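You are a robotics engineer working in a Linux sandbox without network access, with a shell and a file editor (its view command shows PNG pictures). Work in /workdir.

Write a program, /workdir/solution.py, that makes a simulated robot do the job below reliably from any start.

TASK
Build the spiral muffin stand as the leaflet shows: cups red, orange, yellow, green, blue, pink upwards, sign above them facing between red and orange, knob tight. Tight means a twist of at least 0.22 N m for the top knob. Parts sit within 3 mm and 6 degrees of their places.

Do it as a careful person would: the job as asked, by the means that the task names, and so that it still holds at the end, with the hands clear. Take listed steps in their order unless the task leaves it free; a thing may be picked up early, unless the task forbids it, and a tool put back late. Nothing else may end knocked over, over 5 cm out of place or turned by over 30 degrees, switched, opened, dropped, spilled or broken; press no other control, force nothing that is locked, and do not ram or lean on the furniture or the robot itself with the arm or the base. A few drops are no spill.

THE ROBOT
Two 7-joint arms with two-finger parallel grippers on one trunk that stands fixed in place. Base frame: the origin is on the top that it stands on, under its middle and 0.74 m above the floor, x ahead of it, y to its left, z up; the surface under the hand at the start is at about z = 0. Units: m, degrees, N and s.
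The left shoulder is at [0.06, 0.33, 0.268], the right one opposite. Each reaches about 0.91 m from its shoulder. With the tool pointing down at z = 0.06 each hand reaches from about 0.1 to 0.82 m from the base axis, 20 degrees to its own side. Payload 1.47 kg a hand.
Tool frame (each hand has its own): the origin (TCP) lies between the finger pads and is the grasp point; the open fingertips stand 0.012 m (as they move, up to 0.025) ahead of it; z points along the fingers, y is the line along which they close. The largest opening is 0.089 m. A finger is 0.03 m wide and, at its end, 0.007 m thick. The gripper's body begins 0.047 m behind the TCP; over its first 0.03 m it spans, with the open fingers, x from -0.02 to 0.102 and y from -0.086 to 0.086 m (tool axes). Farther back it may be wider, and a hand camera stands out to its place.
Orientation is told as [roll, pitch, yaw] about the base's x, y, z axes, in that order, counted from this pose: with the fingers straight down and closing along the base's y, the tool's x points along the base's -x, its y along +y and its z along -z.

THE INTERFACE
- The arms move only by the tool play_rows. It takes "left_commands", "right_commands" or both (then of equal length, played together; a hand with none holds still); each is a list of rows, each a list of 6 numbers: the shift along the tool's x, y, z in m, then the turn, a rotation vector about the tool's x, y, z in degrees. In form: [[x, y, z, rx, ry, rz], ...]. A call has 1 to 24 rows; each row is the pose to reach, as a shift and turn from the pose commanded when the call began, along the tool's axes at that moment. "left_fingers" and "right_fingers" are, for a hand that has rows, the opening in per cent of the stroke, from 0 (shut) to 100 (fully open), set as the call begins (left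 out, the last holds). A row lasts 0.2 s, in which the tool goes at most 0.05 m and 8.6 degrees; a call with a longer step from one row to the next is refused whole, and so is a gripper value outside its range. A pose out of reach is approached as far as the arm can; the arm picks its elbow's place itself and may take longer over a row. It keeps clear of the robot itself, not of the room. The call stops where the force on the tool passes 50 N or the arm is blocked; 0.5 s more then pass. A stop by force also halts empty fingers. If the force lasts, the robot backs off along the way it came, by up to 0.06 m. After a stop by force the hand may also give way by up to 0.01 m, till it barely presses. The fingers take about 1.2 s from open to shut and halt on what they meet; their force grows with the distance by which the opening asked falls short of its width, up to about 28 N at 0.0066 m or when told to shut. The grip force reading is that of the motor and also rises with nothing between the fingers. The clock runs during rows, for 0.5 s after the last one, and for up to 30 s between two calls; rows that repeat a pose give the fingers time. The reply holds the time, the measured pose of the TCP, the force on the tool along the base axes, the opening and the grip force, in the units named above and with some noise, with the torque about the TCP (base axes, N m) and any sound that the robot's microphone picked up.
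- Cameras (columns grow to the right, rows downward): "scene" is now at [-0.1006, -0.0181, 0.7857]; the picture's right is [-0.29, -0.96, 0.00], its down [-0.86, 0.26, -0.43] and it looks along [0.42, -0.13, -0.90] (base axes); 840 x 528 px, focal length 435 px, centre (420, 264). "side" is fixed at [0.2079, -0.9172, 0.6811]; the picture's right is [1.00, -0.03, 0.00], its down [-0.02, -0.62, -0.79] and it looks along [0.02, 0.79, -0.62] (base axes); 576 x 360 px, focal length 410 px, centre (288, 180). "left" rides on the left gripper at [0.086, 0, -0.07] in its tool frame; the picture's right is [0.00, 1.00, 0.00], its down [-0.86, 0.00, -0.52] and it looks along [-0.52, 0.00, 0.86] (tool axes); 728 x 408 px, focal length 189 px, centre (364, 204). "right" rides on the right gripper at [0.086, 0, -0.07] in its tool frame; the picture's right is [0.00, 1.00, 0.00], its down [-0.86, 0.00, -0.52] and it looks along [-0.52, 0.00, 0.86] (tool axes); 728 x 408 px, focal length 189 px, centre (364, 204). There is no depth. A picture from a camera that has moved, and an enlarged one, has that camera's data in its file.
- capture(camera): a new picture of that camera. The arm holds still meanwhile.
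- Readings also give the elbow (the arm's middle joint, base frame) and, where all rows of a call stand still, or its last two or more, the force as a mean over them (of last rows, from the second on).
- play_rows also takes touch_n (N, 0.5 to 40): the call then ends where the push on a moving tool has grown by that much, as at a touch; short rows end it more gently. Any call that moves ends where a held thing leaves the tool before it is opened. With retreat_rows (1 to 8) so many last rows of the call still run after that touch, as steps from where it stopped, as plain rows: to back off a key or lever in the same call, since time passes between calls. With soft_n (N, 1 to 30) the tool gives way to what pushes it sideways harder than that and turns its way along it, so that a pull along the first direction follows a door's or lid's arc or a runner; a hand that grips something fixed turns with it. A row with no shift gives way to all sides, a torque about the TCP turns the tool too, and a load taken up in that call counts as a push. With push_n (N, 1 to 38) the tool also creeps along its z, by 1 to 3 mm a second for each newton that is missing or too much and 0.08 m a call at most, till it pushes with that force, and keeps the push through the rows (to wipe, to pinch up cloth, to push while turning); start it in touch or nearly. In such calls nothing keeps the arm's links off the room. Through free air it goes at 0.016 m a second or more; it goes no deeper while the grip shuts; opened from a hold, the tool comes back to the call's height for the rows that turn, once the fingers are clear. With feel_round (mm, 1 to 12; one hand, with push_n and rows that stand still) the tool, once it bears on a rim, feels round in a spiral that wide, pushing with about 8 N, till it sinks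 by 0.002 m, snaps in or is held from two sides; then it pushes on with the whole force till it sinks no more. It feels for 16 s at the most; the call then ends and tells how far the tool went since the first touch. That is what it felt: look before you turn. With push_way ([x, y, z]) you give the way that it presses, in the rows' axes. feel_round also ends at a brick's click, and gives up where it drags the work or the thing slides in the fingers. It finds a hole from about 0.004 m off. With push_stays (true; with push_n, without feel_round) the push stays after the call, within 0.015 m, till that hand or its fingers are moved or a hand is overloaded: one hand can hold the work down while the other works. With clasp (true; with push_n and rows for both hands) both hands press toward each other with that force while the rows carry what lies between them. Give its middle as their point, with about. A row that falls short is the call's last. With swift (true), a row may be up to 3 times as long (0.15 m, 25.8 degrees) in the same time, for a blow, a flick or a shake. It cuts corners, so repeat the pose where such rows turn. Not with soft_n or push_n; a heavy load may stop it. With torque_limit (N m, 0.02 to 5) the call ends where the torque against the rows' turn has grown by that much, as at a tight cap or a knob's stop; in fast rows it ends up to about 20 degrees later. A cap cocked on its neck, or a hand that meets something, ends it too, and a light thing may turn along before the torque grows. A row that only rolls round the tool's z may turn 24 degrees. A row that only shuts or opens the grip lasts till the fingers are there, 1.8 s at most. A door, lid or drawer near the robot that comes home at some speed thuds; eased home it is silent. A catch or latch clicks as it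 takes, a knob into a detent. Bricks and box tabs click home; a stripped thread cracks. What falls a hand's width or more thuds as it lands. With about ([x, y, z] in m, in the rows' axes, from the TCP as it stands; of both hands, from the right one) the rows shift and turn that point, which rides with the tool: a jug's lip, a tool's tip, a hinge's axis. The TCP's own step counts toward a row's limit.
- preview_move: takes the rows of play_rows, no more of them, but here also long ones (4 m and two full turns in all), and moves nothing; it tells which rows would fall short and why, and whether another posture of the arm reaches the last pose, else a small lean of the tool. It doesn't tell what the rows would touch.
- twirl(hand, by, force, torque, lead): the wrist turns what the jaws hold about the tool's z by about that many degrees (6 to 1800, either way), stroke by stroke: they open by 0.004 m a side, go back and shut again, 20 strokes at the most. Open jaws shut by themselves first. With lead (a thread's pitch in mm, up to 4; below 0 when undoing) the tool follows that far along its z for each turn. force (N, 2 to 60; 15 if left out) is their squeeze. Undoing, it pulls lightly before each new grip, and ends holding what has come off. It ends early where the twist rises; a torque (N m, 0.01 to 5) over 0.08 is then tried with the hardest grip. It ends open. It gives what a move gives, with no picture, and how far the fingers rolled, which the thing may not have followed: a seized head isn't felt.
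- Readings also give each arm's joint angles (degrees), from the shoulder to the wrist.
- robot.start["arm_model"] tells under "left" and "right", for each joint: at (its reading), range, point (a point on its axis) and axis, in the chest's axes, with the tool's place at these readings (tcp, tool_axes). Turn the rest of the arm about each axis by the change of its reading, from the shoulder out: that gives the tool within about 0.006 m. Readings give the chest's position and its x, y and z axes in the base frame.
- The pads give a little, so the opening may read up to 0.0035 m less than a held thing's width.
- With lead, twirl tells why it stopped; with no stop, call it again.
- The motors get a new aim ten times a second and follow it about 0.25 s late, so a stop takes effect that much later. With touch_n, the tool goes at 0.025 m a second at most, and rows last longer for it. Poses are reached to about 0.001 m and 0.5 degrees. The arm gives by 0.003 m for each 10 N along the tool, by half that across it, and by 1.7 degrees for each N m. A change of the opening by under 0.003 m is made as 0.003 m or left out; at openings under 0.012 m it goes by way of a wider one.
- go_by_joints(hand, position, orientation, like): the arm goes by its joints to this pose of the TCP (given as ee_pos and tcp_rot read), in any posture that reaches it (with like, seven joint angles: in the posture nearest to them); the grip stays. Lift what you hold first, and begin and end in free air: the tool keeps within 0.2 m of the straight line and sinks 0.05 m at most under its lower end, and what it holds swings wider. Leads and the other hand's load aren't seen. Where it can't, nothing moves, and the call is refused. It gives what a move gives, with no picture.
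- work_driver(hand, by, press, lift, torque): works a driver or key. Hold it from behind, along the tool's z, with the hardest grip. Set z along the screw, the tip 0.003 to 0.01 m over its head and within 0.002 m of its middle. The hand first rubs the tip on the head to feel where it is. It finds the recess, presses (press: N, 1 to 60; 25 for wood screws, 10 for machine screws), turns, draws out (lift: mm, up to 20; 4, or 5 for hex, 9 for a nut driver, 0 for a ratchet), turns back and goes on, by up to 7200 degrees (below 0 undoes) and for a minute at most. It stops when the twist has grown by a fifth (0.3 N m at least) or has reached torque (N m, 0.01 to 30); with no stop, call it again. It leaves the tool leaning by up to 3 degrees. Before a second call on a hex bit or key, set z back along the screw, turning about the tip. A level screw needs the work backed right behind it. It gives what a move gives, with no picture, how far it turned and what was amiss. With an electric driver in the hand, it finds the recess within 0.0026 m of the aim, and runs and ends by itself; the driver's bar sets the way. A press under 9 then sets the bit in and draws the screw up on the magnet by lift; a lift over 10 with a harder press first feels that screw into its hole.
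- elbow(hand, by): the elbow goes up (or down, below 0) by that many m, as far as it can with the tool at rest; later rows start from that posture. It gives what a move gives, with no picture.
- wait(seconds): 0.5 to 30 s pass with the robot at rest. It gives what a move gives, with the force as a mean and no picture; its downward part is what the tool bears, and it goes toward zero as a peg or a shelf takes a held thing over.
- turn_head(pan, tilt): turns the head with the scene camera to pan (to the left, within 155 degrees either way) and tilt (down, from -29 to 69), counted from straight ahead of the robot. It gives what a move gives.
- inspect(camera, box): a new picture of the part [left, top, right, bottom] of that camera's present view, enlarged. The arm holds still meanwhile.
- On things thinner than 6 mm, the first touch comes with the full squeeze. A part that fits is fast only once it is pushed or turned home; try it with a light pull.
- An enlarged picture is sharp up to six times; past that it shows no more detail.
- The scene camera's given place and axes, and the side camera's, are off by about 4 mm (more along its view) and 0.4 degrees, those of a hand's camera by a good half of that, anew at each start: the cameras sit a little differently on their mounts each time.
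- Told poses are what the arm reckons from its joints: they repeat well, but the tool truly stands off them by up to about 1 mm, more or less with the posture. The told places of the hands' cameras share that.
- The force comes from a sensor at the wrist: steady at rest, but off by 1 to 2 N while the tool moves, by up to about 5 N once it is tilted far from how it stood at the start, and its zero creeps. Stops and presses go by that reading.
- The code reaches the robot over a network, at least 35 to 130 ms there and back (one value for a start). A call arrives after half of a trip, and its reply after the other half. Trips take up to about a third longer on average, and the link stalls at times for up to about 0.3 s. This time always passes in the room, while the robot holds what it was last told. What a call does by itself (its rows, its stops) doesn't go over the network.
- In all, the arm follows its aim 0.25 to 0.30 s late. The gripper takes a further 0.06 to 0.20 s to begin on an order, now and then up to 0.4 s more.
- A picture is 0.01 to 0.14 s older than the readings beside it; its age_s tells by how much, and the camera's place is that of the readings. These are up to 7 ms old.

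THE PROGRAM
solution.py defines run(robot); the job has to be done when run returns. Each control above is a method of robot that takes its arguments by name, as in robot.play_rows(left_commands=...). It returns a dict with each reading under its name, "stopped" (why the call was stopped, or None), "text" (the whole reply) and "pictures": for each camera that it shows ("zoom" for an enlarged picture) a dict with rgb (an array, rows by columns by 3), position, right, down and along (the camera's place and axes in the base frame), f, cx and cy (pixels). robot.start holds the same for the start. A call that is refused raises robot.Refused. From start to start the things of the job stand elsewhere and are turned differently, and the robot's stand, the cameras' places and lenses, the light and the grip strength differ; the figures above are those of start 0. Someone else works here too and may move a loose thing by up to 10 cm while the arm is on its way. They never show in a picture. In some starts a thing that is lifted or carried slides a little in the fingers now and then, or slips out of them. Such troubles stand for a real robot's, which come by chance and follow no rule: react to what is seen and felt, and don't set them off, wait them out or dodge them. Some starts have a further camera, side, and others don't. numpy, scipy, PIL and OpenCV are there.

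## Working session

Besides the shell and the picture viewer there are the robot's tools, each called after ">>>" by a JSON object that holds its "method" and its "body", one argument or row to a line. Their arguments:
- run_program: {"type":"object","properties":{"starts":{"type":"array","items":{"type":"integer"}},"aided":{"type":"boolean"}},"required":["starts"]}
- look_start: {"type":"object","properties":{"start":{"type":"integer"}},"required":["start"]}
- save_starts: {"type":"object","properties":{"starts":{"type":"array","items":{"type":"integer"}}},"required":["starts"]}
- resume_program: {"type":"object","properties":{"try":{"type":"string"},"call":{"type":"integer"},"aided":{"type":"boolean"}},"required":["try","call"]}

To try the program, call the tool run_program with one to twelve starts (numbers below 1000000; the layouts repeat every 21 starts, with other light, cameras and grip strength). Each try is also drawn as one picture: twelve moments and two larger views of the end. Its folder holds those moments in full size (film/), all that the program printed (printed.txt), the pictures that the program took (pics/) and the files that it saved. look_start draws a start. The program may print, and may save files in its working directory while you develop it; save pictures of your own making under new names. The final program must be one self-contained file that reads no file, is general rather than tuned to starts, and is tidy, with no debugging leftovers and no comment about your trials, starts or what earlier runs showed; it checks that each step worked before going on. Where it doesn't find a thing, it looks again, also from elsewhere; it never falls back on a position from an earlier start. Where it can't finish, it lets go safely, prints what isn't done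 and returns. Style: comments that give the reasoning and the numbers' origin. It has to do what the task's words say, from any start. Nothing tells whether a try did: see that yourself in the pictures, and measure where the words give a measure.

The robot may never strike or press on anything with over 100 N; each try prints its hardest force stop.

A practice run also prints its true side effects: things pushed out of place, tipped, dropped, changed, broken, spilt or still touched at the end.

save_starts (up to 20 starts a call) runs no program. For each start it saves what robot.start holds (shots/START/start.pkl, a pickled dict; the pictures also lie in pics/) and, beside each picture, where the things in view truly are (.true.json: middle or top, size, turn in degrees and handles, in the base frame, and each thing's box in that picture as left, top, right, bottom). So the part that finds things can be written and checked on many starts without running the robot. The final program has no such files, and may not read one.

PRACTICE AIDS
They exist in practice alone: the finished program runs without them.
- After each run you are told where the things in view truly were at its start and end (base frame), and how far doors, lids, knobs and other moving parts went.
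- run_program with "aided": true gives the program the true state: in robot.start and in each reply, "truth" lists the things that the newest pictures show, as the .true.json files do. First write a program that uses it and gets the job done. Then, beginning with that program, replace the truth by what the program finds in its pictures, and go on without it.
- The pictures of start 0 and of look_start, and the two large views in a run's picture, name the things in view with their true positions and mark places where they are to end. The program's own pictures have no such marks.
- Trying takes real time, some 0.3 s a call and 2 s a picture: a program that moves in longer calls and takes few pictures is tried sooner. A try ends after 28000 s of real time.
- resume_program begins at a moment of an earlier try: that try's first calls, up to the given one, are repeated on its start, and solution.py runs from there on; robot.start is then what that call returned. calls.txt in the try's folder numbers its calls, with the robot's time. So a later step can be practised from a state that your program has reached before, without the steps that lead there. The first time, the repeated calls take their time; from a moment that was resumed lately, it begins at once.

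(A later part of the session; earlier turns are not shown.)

>>> {"method": "run_program", "body": {
  "starts": [191,50,75,56]
}}

```text
start 191: the program ran to its end; ended at 2089 s after 1543 calls; force stops 0; side effects: none; picture: runs/048_start191/film.png
truly, at the start (base frame, m): stand foot middle [0.267, -0.195, 0.122], turned -94.0 degrees; thick collar middle [0.521, -0.289, 0.009], turned 164.0 degrees; stand arm middle [0.076, 0.095, 0.013], turned 159.0 degrees; red muffin cup middle [0.311, -0.532, 0.014], turned -86.0 degrees; stand arm middle [0.286, -0.025, 0.013], turned -106.0 degrees; orange muffin cup middle [0.456, 0.045, 0.014], turned -71.0 degrees; stand arm middle [0.24, 0.185, 0.013], turned -178.0 degrees; yellow muffin cup middle [0.519, -0.416, 0.014], turned -37.0 degrees; stand arm middle [0.208, -0.383, 0.013], turned -160.0 degrees; green muffin cup middle [0.203, 0.041, 0.014], turned -106.0 degrees; stand arm middle [0.083, -0.197, 0.013], turned 134.0 degrees; blue muffin cup middle [0.086, -0.468, 0.014], turned -110.0 degrees; stand arm middle [0.459, -0.15, 0.013], turned 117.0 degrees; pink muffin cup middle [0.358, 0.128, 0.014], turned -104.0 degrees; name sign middle [0.339, -0.37, 0.013], turned -64.0 degrees; thin collar middle [0.353, -0.046, 0.004], turned 100.0 degrees
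truly, at the end (base frame, m): stand foot middle [0.359, -0.208, 0.122], turned -96.0 degrees; thick collar middle [0.359, -0.208, 0.031], turned -95.0 degrees; stand arm middle [0.396, -0.19, 0.104], turned 25.0 degrees; red muffin cup middle [0.351, -0.292, 0.061], turned 163.0 degrees; stand arm middle [0.355, -0.249, 0.053], turned -95.0 degrees; orange muffin cup middle [0.428, -0.256, 0.087], turned -107.0 degrees; stand arm middle [0.392, -0.231, 0.079], turned -35.0 degrees; yellow muffin cup middle [0.436, -0.172, 0.113], turned 17.0 degrees; stand arm middle [0.321, -0.224, 0.182], turned -157.0 degrees; green muffin cup middle [0.367, -0.123, 0.138], turned -67.0 degrees; stand arm middle [0.325, -0.183, 0.156], turned 143.0 degrees; blue muffin cup middle [0.291, -0.157, 0.164], turned 64.0 degrees; stand arm middle [0.363, -0.166, 0.13], turned 84.0 degrees; pink muffin cup middle [0.281, -0.24, 0.19], turned -172.0 degrees; name sign middle [0.359, -0.209, 0.208], turned 22.0 degrees; thin collar middle [0.359, -0.208, 0.224], turned 82.0 degrees
Looking again, since the stand has been moved.
Looking again, since the knob does not get tight.
Looking again, since the knob is not to be seen.
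Looking again, since the knob is not to be seen.
Looking again, since the knob is not to be seen.
Looking again, since the knob is not to be seen.
Looking again, since the knob is not to be seen.
Looking again, since the knob is not to be seen.
Gave up: the knob is not to be seen. Not done: knob.

start 50: the program ran to its end; ended at 2189 s after 1574 calls; force stops 0; side effects: none; picture: runs/048_start50/film.png
truly, at the start (base frame, m): stand foot middle [0.29, -0.1, 0.122], turned -90.0 degrees; thick collar middle [0.41, 0.077, 0.009], turned 101.0 degrees; stand arm middle [0.269, 0.088, 0.013], turned 117.0 degrees; red muffin cup middle [0.312, -0.403, 0.014], turned 0.0 degrees; stand arm middle [0.446, -0.038, 0.013], turned -104.0 degrees; orange muffin cup middle [0.443, 0.22, 0.014], turned -17.0 degrees; stand arm middle [0.05, 0.116, 0.013], turned -147.0 degrees; yellow muffin cup middle [0.41, -0.42, 0.014], turned -99.0 degrees; stand arm middle [0.087, -0.496, 0.013], turned -30.0 degrees; green muffin cup middle [0.182, 0.209, 0.014], turned -71.0 degrees; stand arm middle [0.201, -0.277, 0.013], turned -95.0 degrees; blue muffin cup middle [0.223, -0.411, 0.014], turned -98.0 degrees; stand arm middle [0.288, -0.277, 0.013], turned -72.0 degrees; pink muffin cup middle [0.325, 0.205, 0.014], turned -97.0 degrees; name sign middle [0.448, -0.296, 0.013], turned -91.0 degrees; thin collar middle [0.168, -0.158, 0.004], turned 62.0 degrees
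truly, at the end (base frame, m): stand foot middle [0.29, -0.1, 0.122], turned -92.0 degrees; thick collar middle [0.29, -0.1, 0.031], turned -151.0 degrees; stand arm middle [0.326, -0.08, 0.079], turned 29.0 degrees; red muffin cup middle [0.362, -0.143, 0.061], turned -17.0 degrees; stand arm middle [0.291, -0.059, 0.104], turned 89.0 degrees; orange muffin cup middle [0.364, -0.059, 0.087], turned -47.0 degrees; stand arm middle [0.325, -0.121, 0.053], turned -31.0 degrees; yellow muffin cup middle [0.292, -0.015, 0.112], turned -10.0 degrees; stand arm middle [0.253, -0.119, 0.156], turned -152.0 degrees; green muffin cup middle [0.217, -0.056, 0.138], turned 17.0 degrees; stand arm middle [0.254, -0.078, 0.13], turned 149.0 degrees; blue muffin cup middle [0.215, -0.139, 0.164], turned -161.0 degrees; stand arm middle [0.288, -0.141, 0.182], turned -92.0 degrees; pink muffin cup middle [0.286, -0.184, 0.19], turned -157.0 degrees; name sign middle [0.291, -0.1, 0.208], turned 87.0 degrees; thin collar middle [0.29, -0.1, 0.224], turned 147.0 degrees
Looking again, since the knob does not get tight.
Looking again, since the knob is not to be seen.
Looking again, since the knob is not to be seen.
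Looking again, since the knob is not to be seen.
Looking again, since the knob is not to be seen.
Looking again, since the knob is not to be seen.
Looking again, since the knob is not to be seen.
Gave up: the knob is not to be seen. Not done: knob.

start 75: the program ran to its end; ended at 1575 s after 1123 calls; force stops 0; side effects: none; picture: runs/048_start75/film.png
truly, at the start (base frame, m): stand foot middle [0.146, 0.014, 0.122], turned 90.0 degrees; thick collar middle [0.286, 0.105, 0.009], turned 99.0 degrees; stand arm middle [0.21, 0.189, 0.013], turned 110.0 degrees; red muffin cup middle [0.315, -0.341, 0.014], turned -25.0 degrees; stand arm middle [0.063, 0.213, 0.013], turned -151.0 degrees; orange muffin cup middle [0.403, 0.345, 0.014], turned 56.0 degrees; stand arm middle [0.434, 0.189, 0.013], turned 97.0 degrees; yellow muffin cup middle [0.528, -0.224, 0.014], turned -91.0 degrees; stand arm middle [0.185, -0.397, 0.013], turned 139.0 degrees; green muffin cup middle [0.314, 0.189, 0.014], turned -91.0 degrees; stand arm middle [0.272, -0.17, 0.013], turned -118.0 degrees; blue muffin cup middle [0.169, -0.197, 0.014], turned -66.0 degrees; stand arm middle [0.29, -0.006, 0.013], turned 60.0 degrees; pink muffin cup middle [0.276, 0.311, 0.014], turned -65.0 degrees; name sign middle [0.467, -0.087, 0.013], turned -86.0 degrees; thin collar middle [0.461, -0.174, 0.004], turned 162.0 degrees
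truly, at the end (base frame, m): stand foot middle [0.146, 0.014, 0.122], turned 88.0 degrees; thick collar middle [0.146, 0.014, 0.031], turned 148.0 degrees; stand arm middle [0.148, 0.056, 0.13], turned 87.0 degrees; red muffin cup middle [0.144, -0.07, 0.061], turned -132.0 degrees; stand arm middle [0.109, -0.004, 0.182], turned -154.0 degrees; orange muffin cup middle [0.218, -0.03, 0.087], turned 99.0 degrees; stand arm middle [0.181, -0.007, 0.079], turned -32.0 degrees; yellow muffin cup middle [0.222, 0.054, 0.113], turned -48.0 degrees; stand arm middle [0.112, 0.037, 0.156], turned 147.0 degrees; green muffin cup middle [0.15, 0.099, 0.138], turned -94.0 degrees; stand arm middle [0.145, -0.027, 0.053], turned -92.0 degrees; blue muffin cup middle [0.076, 0.06, 0.164], turned -70.0 degrees; stand arm middle [0.183, 0.034, 0.104], turned 28.0 degrees; pink muffin cup middle [0.07, -0.023, 0.19], turned -24.0 degrees; name sign middle [0.147, 0.013, 0.207], turned 25.0 degrees; thin collar middle [0.147, 0.014, 0.224], turned 148.0 degrees
Looking again, since the arm has slid too far in the fingers.
Looking again, since the right arm found no free way.
The muffin stand is built.

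start 56: the program ran to its end; ended at 2554 s after 1676 calls; force stops 0; side effects: none; picture: runs/048_start56/film.png
truly, at the start (base frame, m): stand foot middle [0.289, -0.201, 0.122], turned -90.0 degrees; thick collar middle [0.431, 0.153, 0.009], turned 94.0 degrees; stand arm middle [0.116, -0.036, 0.013], turned 14.0 degrees; red muffin cup middle [0.321, -0.505, 0.014], turned -81.0 degrees; stand arm middle [0.168, -0.173, 0.013], turned 90.0 degrees; orange muffin cup middle [0.411, 0.068, 0.014], turned -117.0 degrees; stand arm middle [0.279, -0.033, 0.013], turned 68.0 degrees; yellow muffin cup middle [0.401, -0.509, 0.014], turned -92.0 degrees; stand arm middle [0.202, -0.398, 0.013], turned 150.0 degrees; green muffin cup middle [0.213, 0.134, 0.014], turned 71.0 degrees; stand arm middle [0.495, -0.482, 0.013], turned -52.0 degrees; blue muffin cup middle [0.083, -0.447, 0.014], turned -60.0 degrees; stand arm middle [0.323, -0.37, 0.013], turned -94.0 degrees; pink muffin cup middle [0.317, 0.134, 0.014], turned -109.0 degrees; name sign middle [0.467, -0.289, 0.013], turned -94.0 degrees; thin collar middle [0.467, -0.031, 0.004], turned -77.0 degrees
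truly, at the end (base frame, m): stand foot middle [0.294, -0.18, 0.122], turned -116.0 degrees; thick collar middle [0.294, -0.179, 0.031], turned 124.0 degrees; stand arm middle [0.275, -0.217, 0.182], turned -117.0 degrees; red muffin cup middle [0.341, -0.25, 0.061], turned -123.0 degrees; stand arm middle [0.317, -0.214, 0.053], turned -56.0 degrees; orange muffin cup middle [0.378, -0.174, 0.087], turned -52.0 degrees; stand arm middle [0.312, -0.143, 0.104], turned 64.0 degrees; yellow muffin cup middle [0.332, -0.104, 0.113], turned -43.0 degrees; stand arm middle [0.271, -0.145, 0.13], turned 123.0 degrees; green muffin cup middle [0.247, -0.109, 0.138], turned 119.0 degrees; stand arm middle [0.335, -0.177, 0.079], turned 4.0 degrees; blue muffin cup middle [0.209, -0.184, 0.164], turned -72.0 degrees; stand arm middle [0.252, -0.182, 0.156], turned -177.0 degrees; pink muffin cup middle [0.255, -0.255, 0.19], turned -137.0 degrees; name sign middle [0.295, -0.18, 0.207], turned 62.0 degrees; thin collar middle [0.294, -0.18, 0.224], turned -118.0 degrees
Looking again, since the knob is not seen in its place.
Looking again, since the red cup is not to be seen.
Looking again, since the red cup is not to be seen.
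Looking again, since the red cup is not to be seen.
Looking again, since the red cup is not to be seen.
Looking again, since the red cup is not to be seen.
Looking again, since the red cup is not to be seen.
Looking again, since the red cup is not to be seen.
Gave up: the red cup is not to be seen. Not done: red cup, orange cup, yellow cup, green cup, blue cup, pink cup, knob.
```

```bash
cd /workdir; for s in 191 50 75 56; do echo == $s; grep -E "twirl|tighten|knob touches|seat knob|line up knob|SOUND" runs/048_start$s/log.txt | grep -v STOP | cut -c1-220 | sed 's/the twist at the wrist rose to the torque asked for/ROSE/'; done; grep -A25 "seat knob" runs/048_start56/log.txt | cut -c1-160 | head -40
```

```text
== 191
1069.2 #800 line up knob [-0.27 -0.18 -0.69 mm 0.00 0.00 -0.44] 0.7875 0.8256
1082.8 #813 knob touches <358.4 -206.8 236.4 y-94.4 l0.1>
1148.7 #814 twirl None [0.3587 -0.2069 0.2649] 1080
1220.5 #817 twirl None [0.3586 -0.2075 0.2627] 710
1267.6 #820 twirl ROSE [0.3588 -0.2072 0.26] 352
1337.2 #887 tighten 21.5 142 -0.0025 [0 0.125 0.0825 0.125 0.135 0.135 0.155 0.1525 0.17 0.15 0.165 0.17 0.165]
1351.0 #889 twirl ROSE [0.3587 -0.207 0.2607] 1
1420.7 #956 tighten 21.2 160.7 -0.01 [0 0.1325 0.14 0.13 0.1525 0.1375 0.1425 0.1475 0.15 0.15 0.165 0.21 0.16]
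1434.6 #958 twirl ROSE [0.3592 -0.2074 0.2605] 1
1504.8 #1025 tighten 20.9 163.5 -0.0075 [0 0.13 0.125 0.1625 0.1425 0.1425 0.1525 0.15 0.1525 0.165 0.16 0.1675 0.1825]
1518.6 #1027 twirl ROSE [0.3589 -0.2071 0.2611] 1
1589.0 #1094 tighten 20.7 164 -0.0075 [0 0.14 0.1225 0.1325 0.135 0.1525 0.1425 0.155 0.1575 0.15 0.17 0.165 0.1675]
== 50
1097.1 #831 line up knob [-0.01 -0.81 -0.25 mm 0.00 0.00 -0.10] 0.8098 0.8088
1110.6 #844 knob touches <289.6 -100.1 236.7 y-29.8 l0.5>
1175.2 #845 twirl None [0.2911 -0.099 0.266] 980
1240.5 #848 twirl None [0.2897 -0.1003 0.2621] 900
1297.3 #851 twirl ROSE [0.2902 -0.1001 0.2602] 353
1366.8 #918 tighten 20.8 -23.5 -0.0175 [0 0.1275 0.105 0.1225 0.1175 0.115 0.1125 0.115 0.1275 0.11 0.115 0.1275 0.125]
1396.4 #920 twirl ROSE [0.2898 -0.1002 0.2607] 143
1465.4 #987 tighten 20.9 -14.3 -0.0025 [0 0.11 0.1475 0.1025 0.11 0.085 0.105 0.08 0.09 0.09 0.105 0.115 0.1125]
1482.3 #989 twirl ROSE [0.2902 -0.1003 0.2607] 30
1552.0 #1056 tighten 21.1 -21.6 -0.005 [0 0.1375 0.1425 0.12 0.12 0.0875 0.145 0.1275 0.1275 0.13 0.1925 0.1675 0.1325]
1598.0 #1058 twirl ROSE [0.2895 -0.1 0.2601] 133
1668.5 #1125 tighten 21.3 -23.3 0 [0 0.1375 0.1725 0.165 0.15 0.1475 0.13 0.1075 0.1375 0.1275 0.1575 0.1575 0.1575]
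== 75
1058.8 #804 line up knob [0.28 -0.62 -0.68 mm 0.00 0.00 -0.20] 0.8753 0.7973
1085.8 #829 knob touches <146.7 14.5 236.0 y-90.0 l0.2>
1151.5 #830 twirl None [0.1464 0.0147 0.2639] 1080
1231.8 #833 twirl ROSE [0.1456 0.0154 0.2636] 1047
1301.9 #900 tighten 25.9 -175.1 -0.0125 [0 0.1075 0.125 0.115 0.105 0.12 0.1375 0.1525 0.1375 0.1275 0.17 0.1325 0.1375]
1325.0 #902 twirl ROSE [0.1464 0.0149 0.2613] 1
1394.8 #969 tighten 25.5 -50.7 -0.01 [0 0.1525 0.1575 0.1725 0.1775 0.18 0.1825 0.1875 0.1925 0.1875 0.1975 0.185 0.1725]
1408.4 #971 twirl ROSE [0.146 0.0144 0.2611] 0
1478.5 #1038 tighten 25.3 -74.2 -0.02 [0 0.2025 0.2175 0.2375 0.2275 0.23 0.2225 0.215 0.2125 0.2125 0.21 0.225 0.2125]
1492.6 #1040 twirl ROSE [0.1466 0.0148 0.2613] 1
1562.6 #1107 tighten 26 -96.5 -0.01 [0 0.2375 0.24 0.2525 0.25 0.245 0.245 0.2275 0.23 0.205 0.23 0.24 0.25]
1566.2 #1111 seat knob [-0.40 0.18 -0.56 mm 0.00 -0.40 0.00] 0.7041 
== 56
1019.5 #782 line up knob [0.85 0.83 -0.71 mm 0.00 0.00 0.75] 0.8591 0.8671
1031.1 #793 knob touches <289.4 -200.3 237.2 y-29.2 l0.1>
1098.2 #794 twirl None [0.2887 -0.2009 0.2663] 1080
1166.4 #797 twirl None [0.2886 -0.2005 0.2624] 1020
1192.3 #800 twirl ROSE [0.2883 -0.2012 0.2616] 85
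1262.5 #867 tighten 27.9 -122 -0.02 [0 0.1425 0.1625 0.1625 0.125 0.1775 0.17 0.155 0.17 0.16 0.15 0.1475 0.185]
1276.5 #869 twirl ROSE [0.2893 -0.201 0.2614] 1
1346.5 #936 tighten 27.7 -146.2 -0.03 [0 0.145 0.1775 0.13 0.1675 0.1525 0.155 0.0575 0.1875 0.1875 0.135 0.215 0.195]
1368.9 #938 twirl ROSE [0.288 -0.2014 0.2616] 0
1439.2 #1005 tighten 28.2 2.4 -0.0325 [0 0.19 0.1875 0.205 0.195 0.21 0.1925 0.18 0.175 0.2075 0.1825 0.0625 0.16]
1452.9 #1007 twirl ROSE [0.2879 -0.1991 0.2615] 1
1523.1 #1074 tighten 28 -21.7 -0.0375 [0 0.295 0.225 0.215 0.23 0.1525 0.19 0.125 0.135 0.06 0.005 -0.005 0.0325]
1527.5 #1078 seat knob [0.49 0.17 -0.24 mm 0.00 0.61 0.00] 0.3398 
1527.5 #1078 seat knob [0.49 0.17 -0.24 mm 0.00 0.61 0.00] 0.3398 
1527.5 #1078 TROUBLE the knob is not seen in its place
1529.6 #1081    watch scene 0.07844 0.1789 0.9077 0.224 [0.0436 0.001]
1529.6 #1081 route left [[46, 24, 29, 71, -11, 88, -22], [37, 24, 25, 65, 5, 93, -90]]
1532.3 #1083    watch scene 0.08445 0.1836 1 0.2904 [0.0285 0.005]
1532.3 #1084 cup red cup [-3.04 -2.67 0.03 mm 0.00 0.00 0.00] 1 0.09787
1532.3 #1085 cup orange cup [-2.19 -2.36 -0.30 mm 0.00 0.00 -0.00] 0.9556 0.166
1532.3 #1086 cup yellow cup [2.01 -2.82 0.14 mm 0.00 0.00 0.00] 0.9778 0.166
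1532.3 #1087 cup green cup [3.72 -2.29 -0.11 mm 0.00 0.00 0.00] 1 0.1144
1532.3 #1088 cup blue cup [-0.04 -0.07 -0.26 mm 0.00 0.00 0.00] 0.9556 0.0166
1532.3 #1089 cup pink cup [0.75 3.89 -0.20 mm 0.00 0.00 0.00] 1 0.04015
1532.3 #1089 route left [[35, 24, 27, 65, 4, 93, -90], [29, -41, 24, 119, 8, 87, 30]]
1537.6 #1092    watch scene 0.1072 0.2113 1 0.2946 [0.0284 0.0061]
1537.6 #1093 route left [[29, -42, 24, 119, 9, 87, 30], [-90, -20, 0, 55, 0, 145, 0]]
1545.2 #1097 route right [[-29, -20, -1, 55, 0, 145, 0], [-12, -67, -3, 131, -5, 101, 5]]
1548.2 #1100    watch scene 0.1108 0.2171 1 0.3096 [0.0284 0.0061]
1548.2 #1101 route right [[-12, -68, -3, 131, -5, 101, 5], [-46, -78, -14, 124, 0, 129, -70]]
1561.6 #1102    swing off right [-46 -78 -14 124 -0 129 -70] [-51 -77 -15 124 0 129 -74]
1561.6 #1103    watch scene 0.117 0.2112 1 0.2794 [0.0264 0.0041]
1561.6 #1104 route right [[-51, -77, -15, 124, 0, 129, -74], [36, -34, 11, 113, 21, 105, -110]]
1567.8 #1108    watch scene 0.1385 0.1387 0.6556 0.3697 [0.0274 0.0101]
1567.8 #1109 route right [[36, -34, 12, 113, 21, 106, -110], [-6, -34, -10, 118, 3, 84, -35]]
1573.7 #1112    watch scene 0.1123 0.2171 1 0.3096 [0.0284 0.0061]
1573.7 #1113 route right [[-6, -34, -11, 117, 3, 84, -35], [-30, -20, 0, 55, 0, 145, 0]]
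1582.1 #1114 route left [[-86, -20, -2, 55, -1, 145, 2], [-33, -35, 54, 102, 28, 84, 0]]
1586.6 #1119    watch scene 0.1091 0.2146 1 0.2967 [0.0284 0.0061]
```

```bash
cd /workdir; ls; wc -l src/*; cat src/j_job.py
```

```text
build.py
dev
mont.py
pics
runs
shots
solution.py
solution_044.py
src
src_040
src_043
src_043b
src_044
src_before_tidy
start0
   100 src/a_base.py
    94 src/b_shape.py
   204 src/c_parts.py
   124 src/d_arm.py
   251 src/e_room.py
   124 src/f_view.py
   207 src/f_yfind.py
   126 src/g_rig.py
   212 src/h_eyes.py
   299 src/i_plan.py
   468 src/j_job.py
  2209 total


# ---------------------------------------------------------------------------------------------
# The job.
# ---------------------------------------------------------------------------------------------
TIGHT = 0.25  # N m for the knob at the least: the 0.22 asked for, and a margin for the sensor
TWIST = 0.3  # N m are aimed at; from about 0.39 on, the whole stand would turn on the table
THREAD = 1.25  # mm, the pitch of the M8 stud
THREAD_LENGTH = 0.008  # the knob's way from where the thread takes it to its seat
GUARD = 8  # N: a move in what should be free air ends at this touch, well over the sensor's errors


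@dataclass
class Load:
    hand: str
    part: Part
    pose: np.ndarray  # in the tool's frame

    def outline(self):
        return apply(self.pose, self.part.kind.shape.points[::8])


@dataclass
class Visit:
    """A hand's way down to something, which it also has to leave by."""
    hand: str
    opening: float
    entry: np.ndarray  # the tool's pose where it began
    sideways: bool  # whether it slides in from the side at the lower end


class Job(Planner):
    def __init__(self, robot):
        super().__init__(robot)
        self.load = None
        self.way_out = None  # the Visit that a hand is on
        self.zero = np.zeros(3)  # the force reading with the load in free air

    # ----- Moving -----

    def begin_visit(self, hand, joints, goal, kind, sideways=False):
        """Brings the hand to these joint angles, from which it can come straight down to the goal."""
        load = self.load.outline() if self.load else None
        try:
            self.travel(hand, joints, load)
            if not (self.room.descends(hand, goal, opening_for(kind), load) and self.rig.reaches(hand, goal)):
                raise NoWay(f"the {hand} hand can't get down to its place")
        except NoWay:
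            self.room.barred[hand].append(goal)
            raise
        self.way_out = Visit(hand, opening_for(kind), self.rig.tool(hand), sideways)
        self.track_load()

    def end_visit(self, **options):
        """Back the way that the hand came: out sideways and 3 mm off the table, if need be, and straight up."""
        hand, entry, stop = self.way_out.hand, self.way_out.entry, None
        tool = self.rig.tool(hand)
        if self.way_out.sideways:
            tool = shifted(backed(tool, (entry - tool)[:2, 3] @ unit(tool[:2, 0])), 0.003 * UP)
            stop = self.rig.glide(hand, tool, 0.005, touch_n=GUARD)
        stop = stop or self.rig.glide(hand, shifted(tool, max(entry[2, 3] - tool[2, 3], 0) * UP), 0.02, **options)
        self.track_load()
        if stop:
            raise Trouble(f"the {hand} hand was stopped on its way up: {stop}")
        self.way_out = None

    def track_load(self):
        """Keeps the load's pose up to date. The opening may read 3.5 mm short; at 6 mm the load is gone."""
        if self.load:
            part, hand = self.load.part, self.load.hand
            part.pose = self.rig.tool(hand) @ self.load.pose
            if self.rig.width(hand) < part.kind.width - 0.006:
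                self.load = None
                self.upset.add(part.name)
                raise Trouble(f"the {part.name} slipped out of the fingers")

    def move_load(self, pose, *pace, **options):
        """A straight move that brings the load to that pose. Gives the reason of a stop, or None."""
        stop = self.rig.glide(self.load.hand, pose @ inverse(self.load.pose), *pace, **options)
        self.track_load()
        return stop

    # ----- Taking a part -----

    def locate(self, hand, part, reach):
        """Measures a part on the table from close by, where it also shows which way up it lies."""
        near = [other for other in self.room.parts if other is not part and apart(other.pose, part.pose) < 0.16]
        view = self.look(hand, apply(part.pose, part.kind.shape.points), reach + 0.008, near)
        score, pose = fit_lying(view, part, reach)
        needed = max([0.45] + [fit_lying(view, rival, reach)[0] - 0.05 for rival in part.rivals])
        trace("locate", part.name, pose, score, "needed", needed, "moved", change_of(inverse(part.pose) @ pose), truth_error(part, pose))
        trace_fit("locate " + part.name, [view], part.kind.shape, pose)
        if score < needed:
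            self.refuted.append(copy.copy(part))
            raise Trouble(f"the {part.name} does not lie as it was seen")
        part.pose, part.rivals = pose, ()

    def fetch(self, plan):
        """Takes the part and carries it to where its straight way down begins."""
        rig, hand, part, kind = self.rig, plan.hand, plan.part, plan.kind
        self.room.rests, part.kind = plan.rests, kind
        trace("PLAN", part.name, hand, plan.cost, part.pose, "grasp", plan.grasp[:3, 2], "back", plan.back)
        landing, part.pose = plan.landing(), part.pose @ upright(0, 0, 0, plan.spin)
        rig.jaws(hand, opening_for(kind))
        self.begin_visit(hand, plan.fetch_joints, landing, kind, bool(plan.back))
        # It is looked at again just before the fingers go round it, as someone may have moved it meanwhile.
        over = 0.0 if plan.back else max(kind.height + 0.012, 0.03)
        for reach, back, height, row in ((0.012, plan.back, over, 0.005), (0.004, 0.0, 0.0, 0.004)):
            self.locate(hand, part, reach)
            if rig.glide(hand, shifted(backed(part.pose @ plan.grasp, back), height * UP), row, touch_n=4):
                raise Trouble(f"something is in the way of the fingers at the {part.name}")
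        if not alike(rig.tool(hand), part.pose @ plan.grasp, 0.003):
            trace("short", change_of(inverse(part.pose @ plan.grasp) @ rig.tool(hand)), rig.joints(hand), rig.state["text"])
            self.room.barred[hand].append(landing)
            raise NoWay(f"the {hand} hand falls short of the {part.name}")
        rig.jaws(hand, 0.0)
        trace("gripped", rig.width(hand), rig.state[hand + "_grasp_force"], rig.force(hand), "off", change_of(inverse(part.pose @ plan.grasp) @ rig.tool(hand)))
        if not -0.004 < rig.width(hand) - kind.width < 0.002:
            self.refuted.append(copy.copy(part))
            raise Trouble(f"the fingers did not close on the {part.name}")
        self.load = Load(hand, part, inverse(rig.tool(hand)) @ part.pose)
        self.load.pose[1, 3] -= apply(self.load.pose, (kind.middle, 0, kind.height))[1]  # the fingers have centred it
        self.room.parts.remove(part)
        self.end_visit()
        self.begin_visit(hand, plan.place_joints, plan.target @ plan.grasp, kind)

    def check_grip(self, view, target):
        """Measures how the load sits in the fingers. If it has slid, it is taken anew unless the fit
        is a very good one and the hand still has room at the target."""
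        hand, part, pose = self.load.hand, self.load.part, self.load.pose
        frame = pose_of(apply(pose, part.kind.height * UP), turn("y", np.degrees(np.arctan2(pose[0, 2], pose[2, 2]))))
        shape = Group([Part(part.name, part.kind, pose)], frame)
        score, fitted = fit_held(view.from_tool(), shape, frame, part.kind)
        trace("in hand", part.name, change_of(inverse(frame) @ fitted), score, self.rig.width(hand), truth_error(part, view.tool @ pose))
        trace_fit("held " + part.name, [view.from_tool()], shape, fitted)
        if score < 0.4:
            raise Trouble(f"the {part.name} is not seen in the fingers as it was gripped")
        self.load.pose = fitted @ inverse(frame) @ pose
        self.track_load()
        if not alike(fitted, frame, 0.003):
            goal, opening = target @ inverse(self.load.pose), opening_for(part.kind)
            gap = self.room.hand_gaps(hand, goal[None], opening, None, self.bearers(target), HOVER - target[2, 3])[0][0]
            if score < 0.65 or gap < 0.004 or not self.room.descends(hand, goal, opening, self.load.outline()):
                raise Trouble(f"the {part.name} has slid too far in the fingers")

    # ----- Putting it on -----

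    def line_up(self, place):
        """Measures the post, or a cup's peg, from two heights, in the same pictures as the load, so
        that the camera's errors cancel. Leaves the load just over it, and gives its target."""
        part, foot, target, views = self.load.part, self.stand[0], self.stand[0].pose @ place, []
        if part.kind is CUP:
            marks = self.bearers(target)
            frame, heights = marks[0].pose @ upright(PEG_OUT, 0, PEG_SEAT, 0), (0.1, 0.055)
        else:
            marks = [other for other in self.stand[1:] if other.kind in (POST, THIN, SIGN)]
            frame, heights = foot.pose @ upright(0, 0, POST_TIP - 0.01, 0), (0.065, 0.025)
        for height in heights:
            if self.move_load(pose_of(frame[:3, 3] + height * UP, target[:3, :3]), 0.005, touch_n=GUARD):
                self.room.barred[self.load.hand].append(target @ inverse(self.load.pose))
                raise Trouble(f"something is in the way of the {part.name}")
            shown = np.r_[apply(part.pose, part.kind.shape.points), [frame[:3, 3] - 0.02 * UP]]
            views.append(self.look(self.load.hand, shown, 0.012))
            self.check_grip(views[-1], target)
            views[-1].blockers += [(each.kind.shape, each.pose) for each in (*self.stand, part) if each not in marks]
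        shape, play = Group(marks, frame), np.array([0.003, 0.003, 0.001, 0, 0, 0.5])
        swings = np.arange(-4.5, 5, 1.5) if part.kind is CUP else (0,)  # an arm can swing within its play on the post
        seeds = [foot.pose @ upright(0, 0, 0, angle) @ inverse(foot.pose) @ frame for angle in swings]
        fits = [refine(views, shape, search(views[0], shape, [seed], 0.008, 0.0007)[1], play)[0] for seed in seeds]
        pose = max(fits, key=lambda fit: sum(support(view, shape, fit) for view in views))
        trace("line up", part.name, change_of(inverse(frame) @ pose), *(support(view, shape, pose) for view in views))
        trace_fit("line up " + part.name, views, shape, pose)
        if max(support(view, shape, pose) for view in views) < 0.35:
            self.calibrated.clear()
            raise Trouble(f"the place for the {part.name} is not where it was seen")
        if part.kind is CUP:
            # The arm's model lies just inside its rounded edges, which puts the fit 1.2 % too near.
            pose = shifted(pose, 0.012 * (pose - views[-1].pose)[:3, 3] * (1, 1, 0))
            target = pose_of(pose[:3, 3], target[:3, :3])
        else:
            self.move_stand(upright(*pose[:2, 3], 0, yaw_of(pose)))
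            target = shifted(foot.pose @ place, (pose[2, 3] - frame[2, 3]) * UP)
        for _ in range(2):  # the second move takes out what the first one missed
            self.move_load(pose_of(pose[:3, 3] + 0.014 * UP, target[:3, :3]))
        return target

    def tool_at(self, height):
        """The tool's pose with its load let down to that height."""
        return shifted(self.rig.tool(self.load.hand), (height - self.load.part.pose[2, 3]) * UP)

    def push(self):
        return self.rig.force(self.load.hand) - self.zero

    def feel_down(self, height, limit):
        """Lets the load down in steps of 2 mm at the most, till it is at that height or stands firm
        against limit newtons. The arm gives 0.25 mm a newton downwards and 0.15 sideways; each
        step gives way a little more than that to the sideways push, so the post leads the load."""
        part, stalls = self.load.part, 0
        while part.pose[2, 3] > height and stalls < 3:
            before, push = part.pose[2, 3], self.push()
            self.move_load(shifted(part.pose, 0.0002 * push * (1, 1, 0) - min(0.00025 * (limit - push[2]), 0.002) * UP))
            trace("  feel", part.pose[2, 3], self.push(), np.array(self.rig.state[self.load.hand + "_wrist_torque"]))
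            stalls = stalls + 1 if before - part.pose[2, 3] < 0.0003 else 0
        return part.pose[2, 3] <= height

    def run_down(self, height, touch):
        """Lets the load down quickly, in stretches of 40 mm; tells whether it met nothing."""
        part = self.load.part
        while part.pose[2, 3] > height + 0.001:
            way = 0.0002 * self.push() * (1, 1, 0) - min(part.pose[2, 3] - height, 0.04) * UP
            stop = self.move_load(shifted(part.pose, way), 0.005 if touch > 5 else 0.002, touch_n=touch)
            trace("  run", part.pose[2, 3], self.push(), np.array(self.rig.state[self.load.hand + "_wrist_torque"]), "touch" if stop else "")
            if stop:
                return False
        return True

    def slide_on(self, seat):
        """The post's tapered tip centres a part, but one that is turned too far stops on its
        shoulder; it is then tried 4, 8 and 12 degrees to either side."""
        part = self.load.part
        if not self.run_down(POST_SHOULDER + 0.005, 4) and part.pose[2, 3] > POST_TIP - 0.008:
            raise Trouble(f"the {part.name} has missed the post")
        for twist in (4, -8, 12, -16, 20, -24, None):
            if self.feel_down(max(POST_SHOULDER - 0.005, seat - 0.001), 8) or part.pose[2, 3] < seat + 0.001:
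                break
            if twist is None:
                raise Trouble(f"the {part.name} does not go onto the post")
            self.move_load(shifted(part.pose, 0.004 * UP) @ upright(0, 0, 0, twist))
        while not self.run_down(seat + 0.003, 9):
            if not self.feel_down(max(part.pose[2, 3] - 0.005, seat + 0.003), 12):
                self.room.barred[self.load.hand].append(self.tool_at(seat))
                raise Trouble(f"the {part.name} sticks on the post")
        if seat < POST_SHOULDER - 0.005:
            self.feel_down(seat - 0.002, 4)

    def peg_on(self, seat):
        """A cup's socket and the knob's bore find their peg from about 1.2 mm off; if the part stops
        on the peg's tip, places round that are tried."""
        part, aim = self.load.part, self.load.part.pose
        for shift in (np.zeros(3), *(0.0016 * RING[::2])):
            self.move_load(shifted(aim, shift))
            self.run_down(seat + 0.003, 3)
            if part.pose[2, 3] < seat + 0.006:
                self.feel_down(seat - 0.002, 3)
            if part.pose[2, 3] < seat + 0.002:
                return
            self.move_load(shifted(part.pose, (aim[2, 3] - part.pose[2, 3]) * UP))
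        raise Trouble(f"the {part.name} does not go onto its peg")

    def tighten(self, hand):
        """A twirl judges the twist in motion, when it reads about 0.07 N m too high. So the knob is turned
        on in steps of 2 degrees, each worth 0.016 N m, and read at rest. Gives the twist that it has borne."""
        rig, zero, twists = self.rig, self.rig.twist(hand), [0.0]
        rig.jaws(hand, 0.0)
        while len(twists) <= 12 and twists[-1] < TWIST:
            rig.glide(hand, rig.tool(hand) @ upright(0, 0, 0, 2))
            twists.append(rig.twist(hand) - zero)
        trace("tighten", rig.state[hand + "_grasp_force"], rig.joints(hand)[6], zero, np.array(twists))
        self.let_go()
        return max(twists)

    def screw_on(self, seat):
        """Sets the knob on the stud and turns it, three turns at a time; about six bring it home.
        The hand drifts meanwhile, so it is set back to the knob's axis and height each time."""
        rig, hand = self.rig, self.load.hand
        self.peg_on(seat + THREAD_LENGTH)
        trace("knob touches", self.load.part.pose)
        home, self.load = self.tool_at(seat), None
        for height in (THREAD_LENGTH / 2, 0, 0, 0, 0, 0):
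            stop = rig.call("twirl", hand=hand, by=1080, force=15, torque=TWIST, lead=THREAD)
            trace("twirl", stop, rig.tool(hand)[:3, 3], rig.state.get("fingers rolled"))
            if stop and "nothing" in stop:
                raise Trouble("the knob has come off the stud")
            self.let_go()
            back = max(rig.joints(hand)[6] - 140, 0)  # the wrist ends at 175 degrees, and has to turn on by up to 24
            rolled = turn("z", yaw_of(rig.tool(hand) @ inverse(home)) + back)
            rig.glide(hand, pose_of(home[:3, 3] + height * UP, rolled @ home[:3, :3]))
            if stop and "rose to the torque" in stop and self.tighten(hand) > TIGHT:
                return
        raise Trouble("the knob does not get tight")

    def let_go(self):
        self.load = None
        self.rig.jaws(self.way_out.hand, self.way_out.opening)

    def set_down(self, place):
        """Lowers the load till it touches the table, and leaves it there."""
        part = self.load.part
        self.move_load(shifted(place, 0.02 * UP))
        self.zero = self.rig.force(self.load.hand)
        self.run_down(place[2, 3] - 0.005, 3)
        self.let_go()
        part.pose, part.kind = place, ARM if part.kind is ARM_END else part.kind
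        self.room.parts.append(part)
        self.end_visit()

    def check_seat(self, hand, part, target):
        """Looks whether a part sits within the 3 mm and 6 degrees allowed; if so its step is done."""
        shape, view = part.kind.shape, self.look(hand, apply(target, part.kind.shape.points), 0.01, self.stand)
        on_peg, on_post = (0.001, 0.001, 0.002, 2, 2, 0), (0.0003, 0.0003, 0.002, 0, 0.5, 2 * bool(part.kind.period))
        pose = refine([view], shape, target, np.array(on_peg if part.kind is CUP else on_post), 0.003)[0]
        shift, angle = distance(target, pose)
        trace("seat", part.name, change_of(inverse(target) @ pose), support(view, shape, pose), truth_error(part, target))
        trace_fit("seat " + part.name, [view], shape, pose)
        if support(view, shape, pose) < 0.35 or shift > 0.003 or angle > 6:
            raise Trouble(f"the {part.name} is not seen in its place")
        part.pose = upright(*target[:3, 3], yaw_of(pose))
        self.stand.append(part)
        self.room.parts.append(part)
        self.todo.remove(self.step)

    def is_gone(self, hand, cup):
        """Whether the hand's camera has the cup's place in view, but no cup there."""
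        others = [part for part in self.stand if part is not cup]
        view = self.look(hand, apply(cup.pose, CUP.shape.points), 0.01, others)
        pose = search(view, CUP.shape, [cup.pose], 0.004, 0.001)[1]
        pose = refine([view], CUP.shape, pose, np.array([0.001, 0.001, 0.002, 0, 0, 0]))[0]
        trace("cup", cup.name, change_of(inverse(cup.pose) @ pose), view.shows(cup), support(view, CUP.shape, pose))
        trace_fit("cup", [view], CUP.shape, pose)
        return view.shows(cup) > 0.5 and support(view, CUP.shape, pose) < 0.35

    def check_cups(self):
        """Only its weight holds a cup, so all are looked over from above before the sign, at the end
        and after any trouble. Gives those that are gone from their pegs; they are to do again."""
        eye, axes = self.stand[0].pose[:3, 3] + 0.46 * UP, [tool_axes(way, -15) for way in range(0, 360, 30)]
        cups, gone = [part for part in self.stand if part.kind is CUP], []
        for hand in sorted(self.calibrated):
            if cups and self.place_camera(hand, [eye] * len(axes), axes):
                gone = [cup for cup in cups if self.is_gone(hand, cup)]
                break
        for cup in gone:
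            self.stand.remove(cup)
            self.todo.append(TURNS[cup.name])
            self.upset.add(cup.name)
        return gone

    def put_on(self):
        """Does the next step with the load."""
        hand, part = self.load.hand, self.load.part
        target = self.line_up(STEPS[self.step][1])
        self.zero = self.rig.force(hand)
        if part.kind is KNOB:
            self.screw_on(target[2, 3])
        elif part.kind is CUP:
            self.peg_on(target[2, 3])
        else:
            self.slide_on(target[2, 3])
        self.let_go()
        self.rig.glide(hand, shifted(self.rig.tool(hand), 0.05 * UP), 0.015)
        self.check_seat(hand, part, target)
        self.end_visit()
        if self.step in (TURNS["sign"], len(STEPS)) and (gone := self.check_cups()):
            raise Trouble(f"the {gone[0].name} is no longer on its peg")

    # ----- The whole job -----

    def shift_stand(self, pose):
        """Carries the stand by two flats at the top of its post, 4 mm over the table. Tells whether a hand could."""
        rig, foot, options = self.rig, self.stand[0], []
        grasps = np.array([pose_of(POST_SHOULDER * UP, tool_axes(azimuth, 0)) for azimuth in range(30, 360, 60)])
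        for hand in HANDS:
            costs, entries = self.room.visits(hand, foot.pose @ grasps, 0.08, opening_for(POST), spared=self.stand)
            onward, _ = self.room.visits(hand, pose @ grasps, 0.08, opening_for(POST), spared=self.stand)
            options += zip(costs + onward, [hand] * len(grasps), entries, grasps)
        cost, hand, joints, grasp = min(options, key=lambda option: option[0])
        if np.isinf(cost):
            return False
        rig.jaws(hand, opening_for(POST))
        self.begin_visit(hand, joints, foot.pose @ grasp, POST)
        if rig.glide(hand, foot.pose @ grasp, 0.005, touch_n=4):
            raise Trouble("something is in the way of the fingers at the post")
        rig.jaws(hand, 0.0)
        trace("post gripped", rig.width(hand), rig.force(hand))
        self.calibrated.clear()
        # The stand weighs 13 N, so the table has it back once the push has grown by 8 N.
        for place, lift, feel in ((foot.pose, 0.004, {}), (pose, 0.004, {}), (pose, -0.008, {"touch_n": 8})):
            stop = rig.glide(hand, shifted(place @ grasp, lift * UP), 0.002, **feel)
            trace("  carried", rig.tool(hand), rig.width(hand), rig.force(hand), np.array(rig.state[hand + "_wrist_torque"]))
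            self.move_stand(upright(*rig.tool(hand)[:2, 3], 0, yaw_of(rig.tool(hand) @ inverse(grasp))))
            if stop and not feel:
                raise Trouble(f"the stand could not be carried: {stop}")
        self.let_go()
        self.end_visit()
        return True

    def free_hands(self):
        """Back into free air with empty hands; a load goes back onto the table."""
        with contextlib.suppress(Trouble):
            self.track_load()
            if self.way_out and self.load:
                self.end_visit(touch_n=12)  # what sticks on the post is left there, or the stand would be lifted
        if self.way_out:
            self.let_go()
            self.end_visit()
        if self.load:
            hand, kind = self.load.hand, self.load.part.kind
            places = self.free_places(kind)[:100]
            costs, entries = self.room.visits(hand, places @ inverse(self.load.pose), LIFT, opening_for(kind),
                                              np.array([self.load.outline()] * len(places)))
            if not np.isfinite(costs.min()):
                raise Trouble(f"there is no place to put the {self.load.part.name} down")
            self.begin_visit(hand, entries[costs.argmin()], places[costs.argmin()] @ inverse(self.load.pose), kind)
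            self.set_down(places[costs.argmin()])

    def recount(self):
        """If the next part is missing from the table, it may have slid into its place on the stand."""
        name, place = STEPS[self.step]
        if name != "knob" and sum(part.name == name for part in self.loose) <= TURNS[name] - self.step:
            target, ways = self.stand[0].pose @ place, np.arange(0, 360, 30.0)
            eyes = target[:3, 3] * (1, 1, 0) - 0.12 * heading(ways) + 0.35 * UP
            for hand in sorted(self.calibrated):
                if self.place_camera(hand, eyes, [tool_axes(way, 0) for way in ways]):
                    with contextlib.suppress(Trouble):
                        return self.check_seat(hand, Part(name, KIT[name], target), target)

    def get_ready(self):
        """At the start and after any trouble: empty hands, and a new look at everything."""
        self.free_hands()
        if not self.stand:
            self.first_look()
        self.choose_rests()
        self.check_cups()
        self.survey([STEPS[step][0] for step in self.todo])
        self.recount()
        if self.step < 2:
            self.choose_spiral()
        if (place := self.roomier_place()) is not None and self.shift_stand(place):
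            self.get_ready()

    def build(self):
        """Goes on for as long as eight attempts or moves at the most lead to each further step."""
        ready, attempts = False, [0] * len(STEPS)
        while self.todo:
            plan, attempts[self.step] = None, attempts[self.step] + 1
            try:
                if not ready:
                    self.get_ready()
                    ready = True
                plan = self.next_move()
                self.fetch(plan)
                if stands_on_table(plan.target):
                    self.set_down(plan.target)
                    ready = not plan.kind.fallen
                else:
                    self.put_on()
            except Trouble as trouble:
                trace("TROUBLE", trouble)
                ready = False
                if plan and not isinstance(trouble, NoWay):
                    self.upset.add(plan.part.name)
                if self.todo and attempts[self.step] >= 8:
                    raise
                print(f"Looking again, since {trouble}.")


def run(robot):
    job = Job(robot)
    try:
        job.build()
        print("The muffin stand is built.")
    except Exception as error:  # whatever went wrong, the hands still have to let go safely
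        trace(traceback.format_exc())
        print(f"Gave up: {error}. Not done: {', '.join(STEPS[step][0] for step in sorted(job.todo))}.")
    for clear in (job.free_hands, *(functools.partial(job.rest, hand) for hand in HANDS)):
        try:
            clear()
        except Trouble as trouble:
            print(f"While the hands were cleared away: {trouble}.")
```

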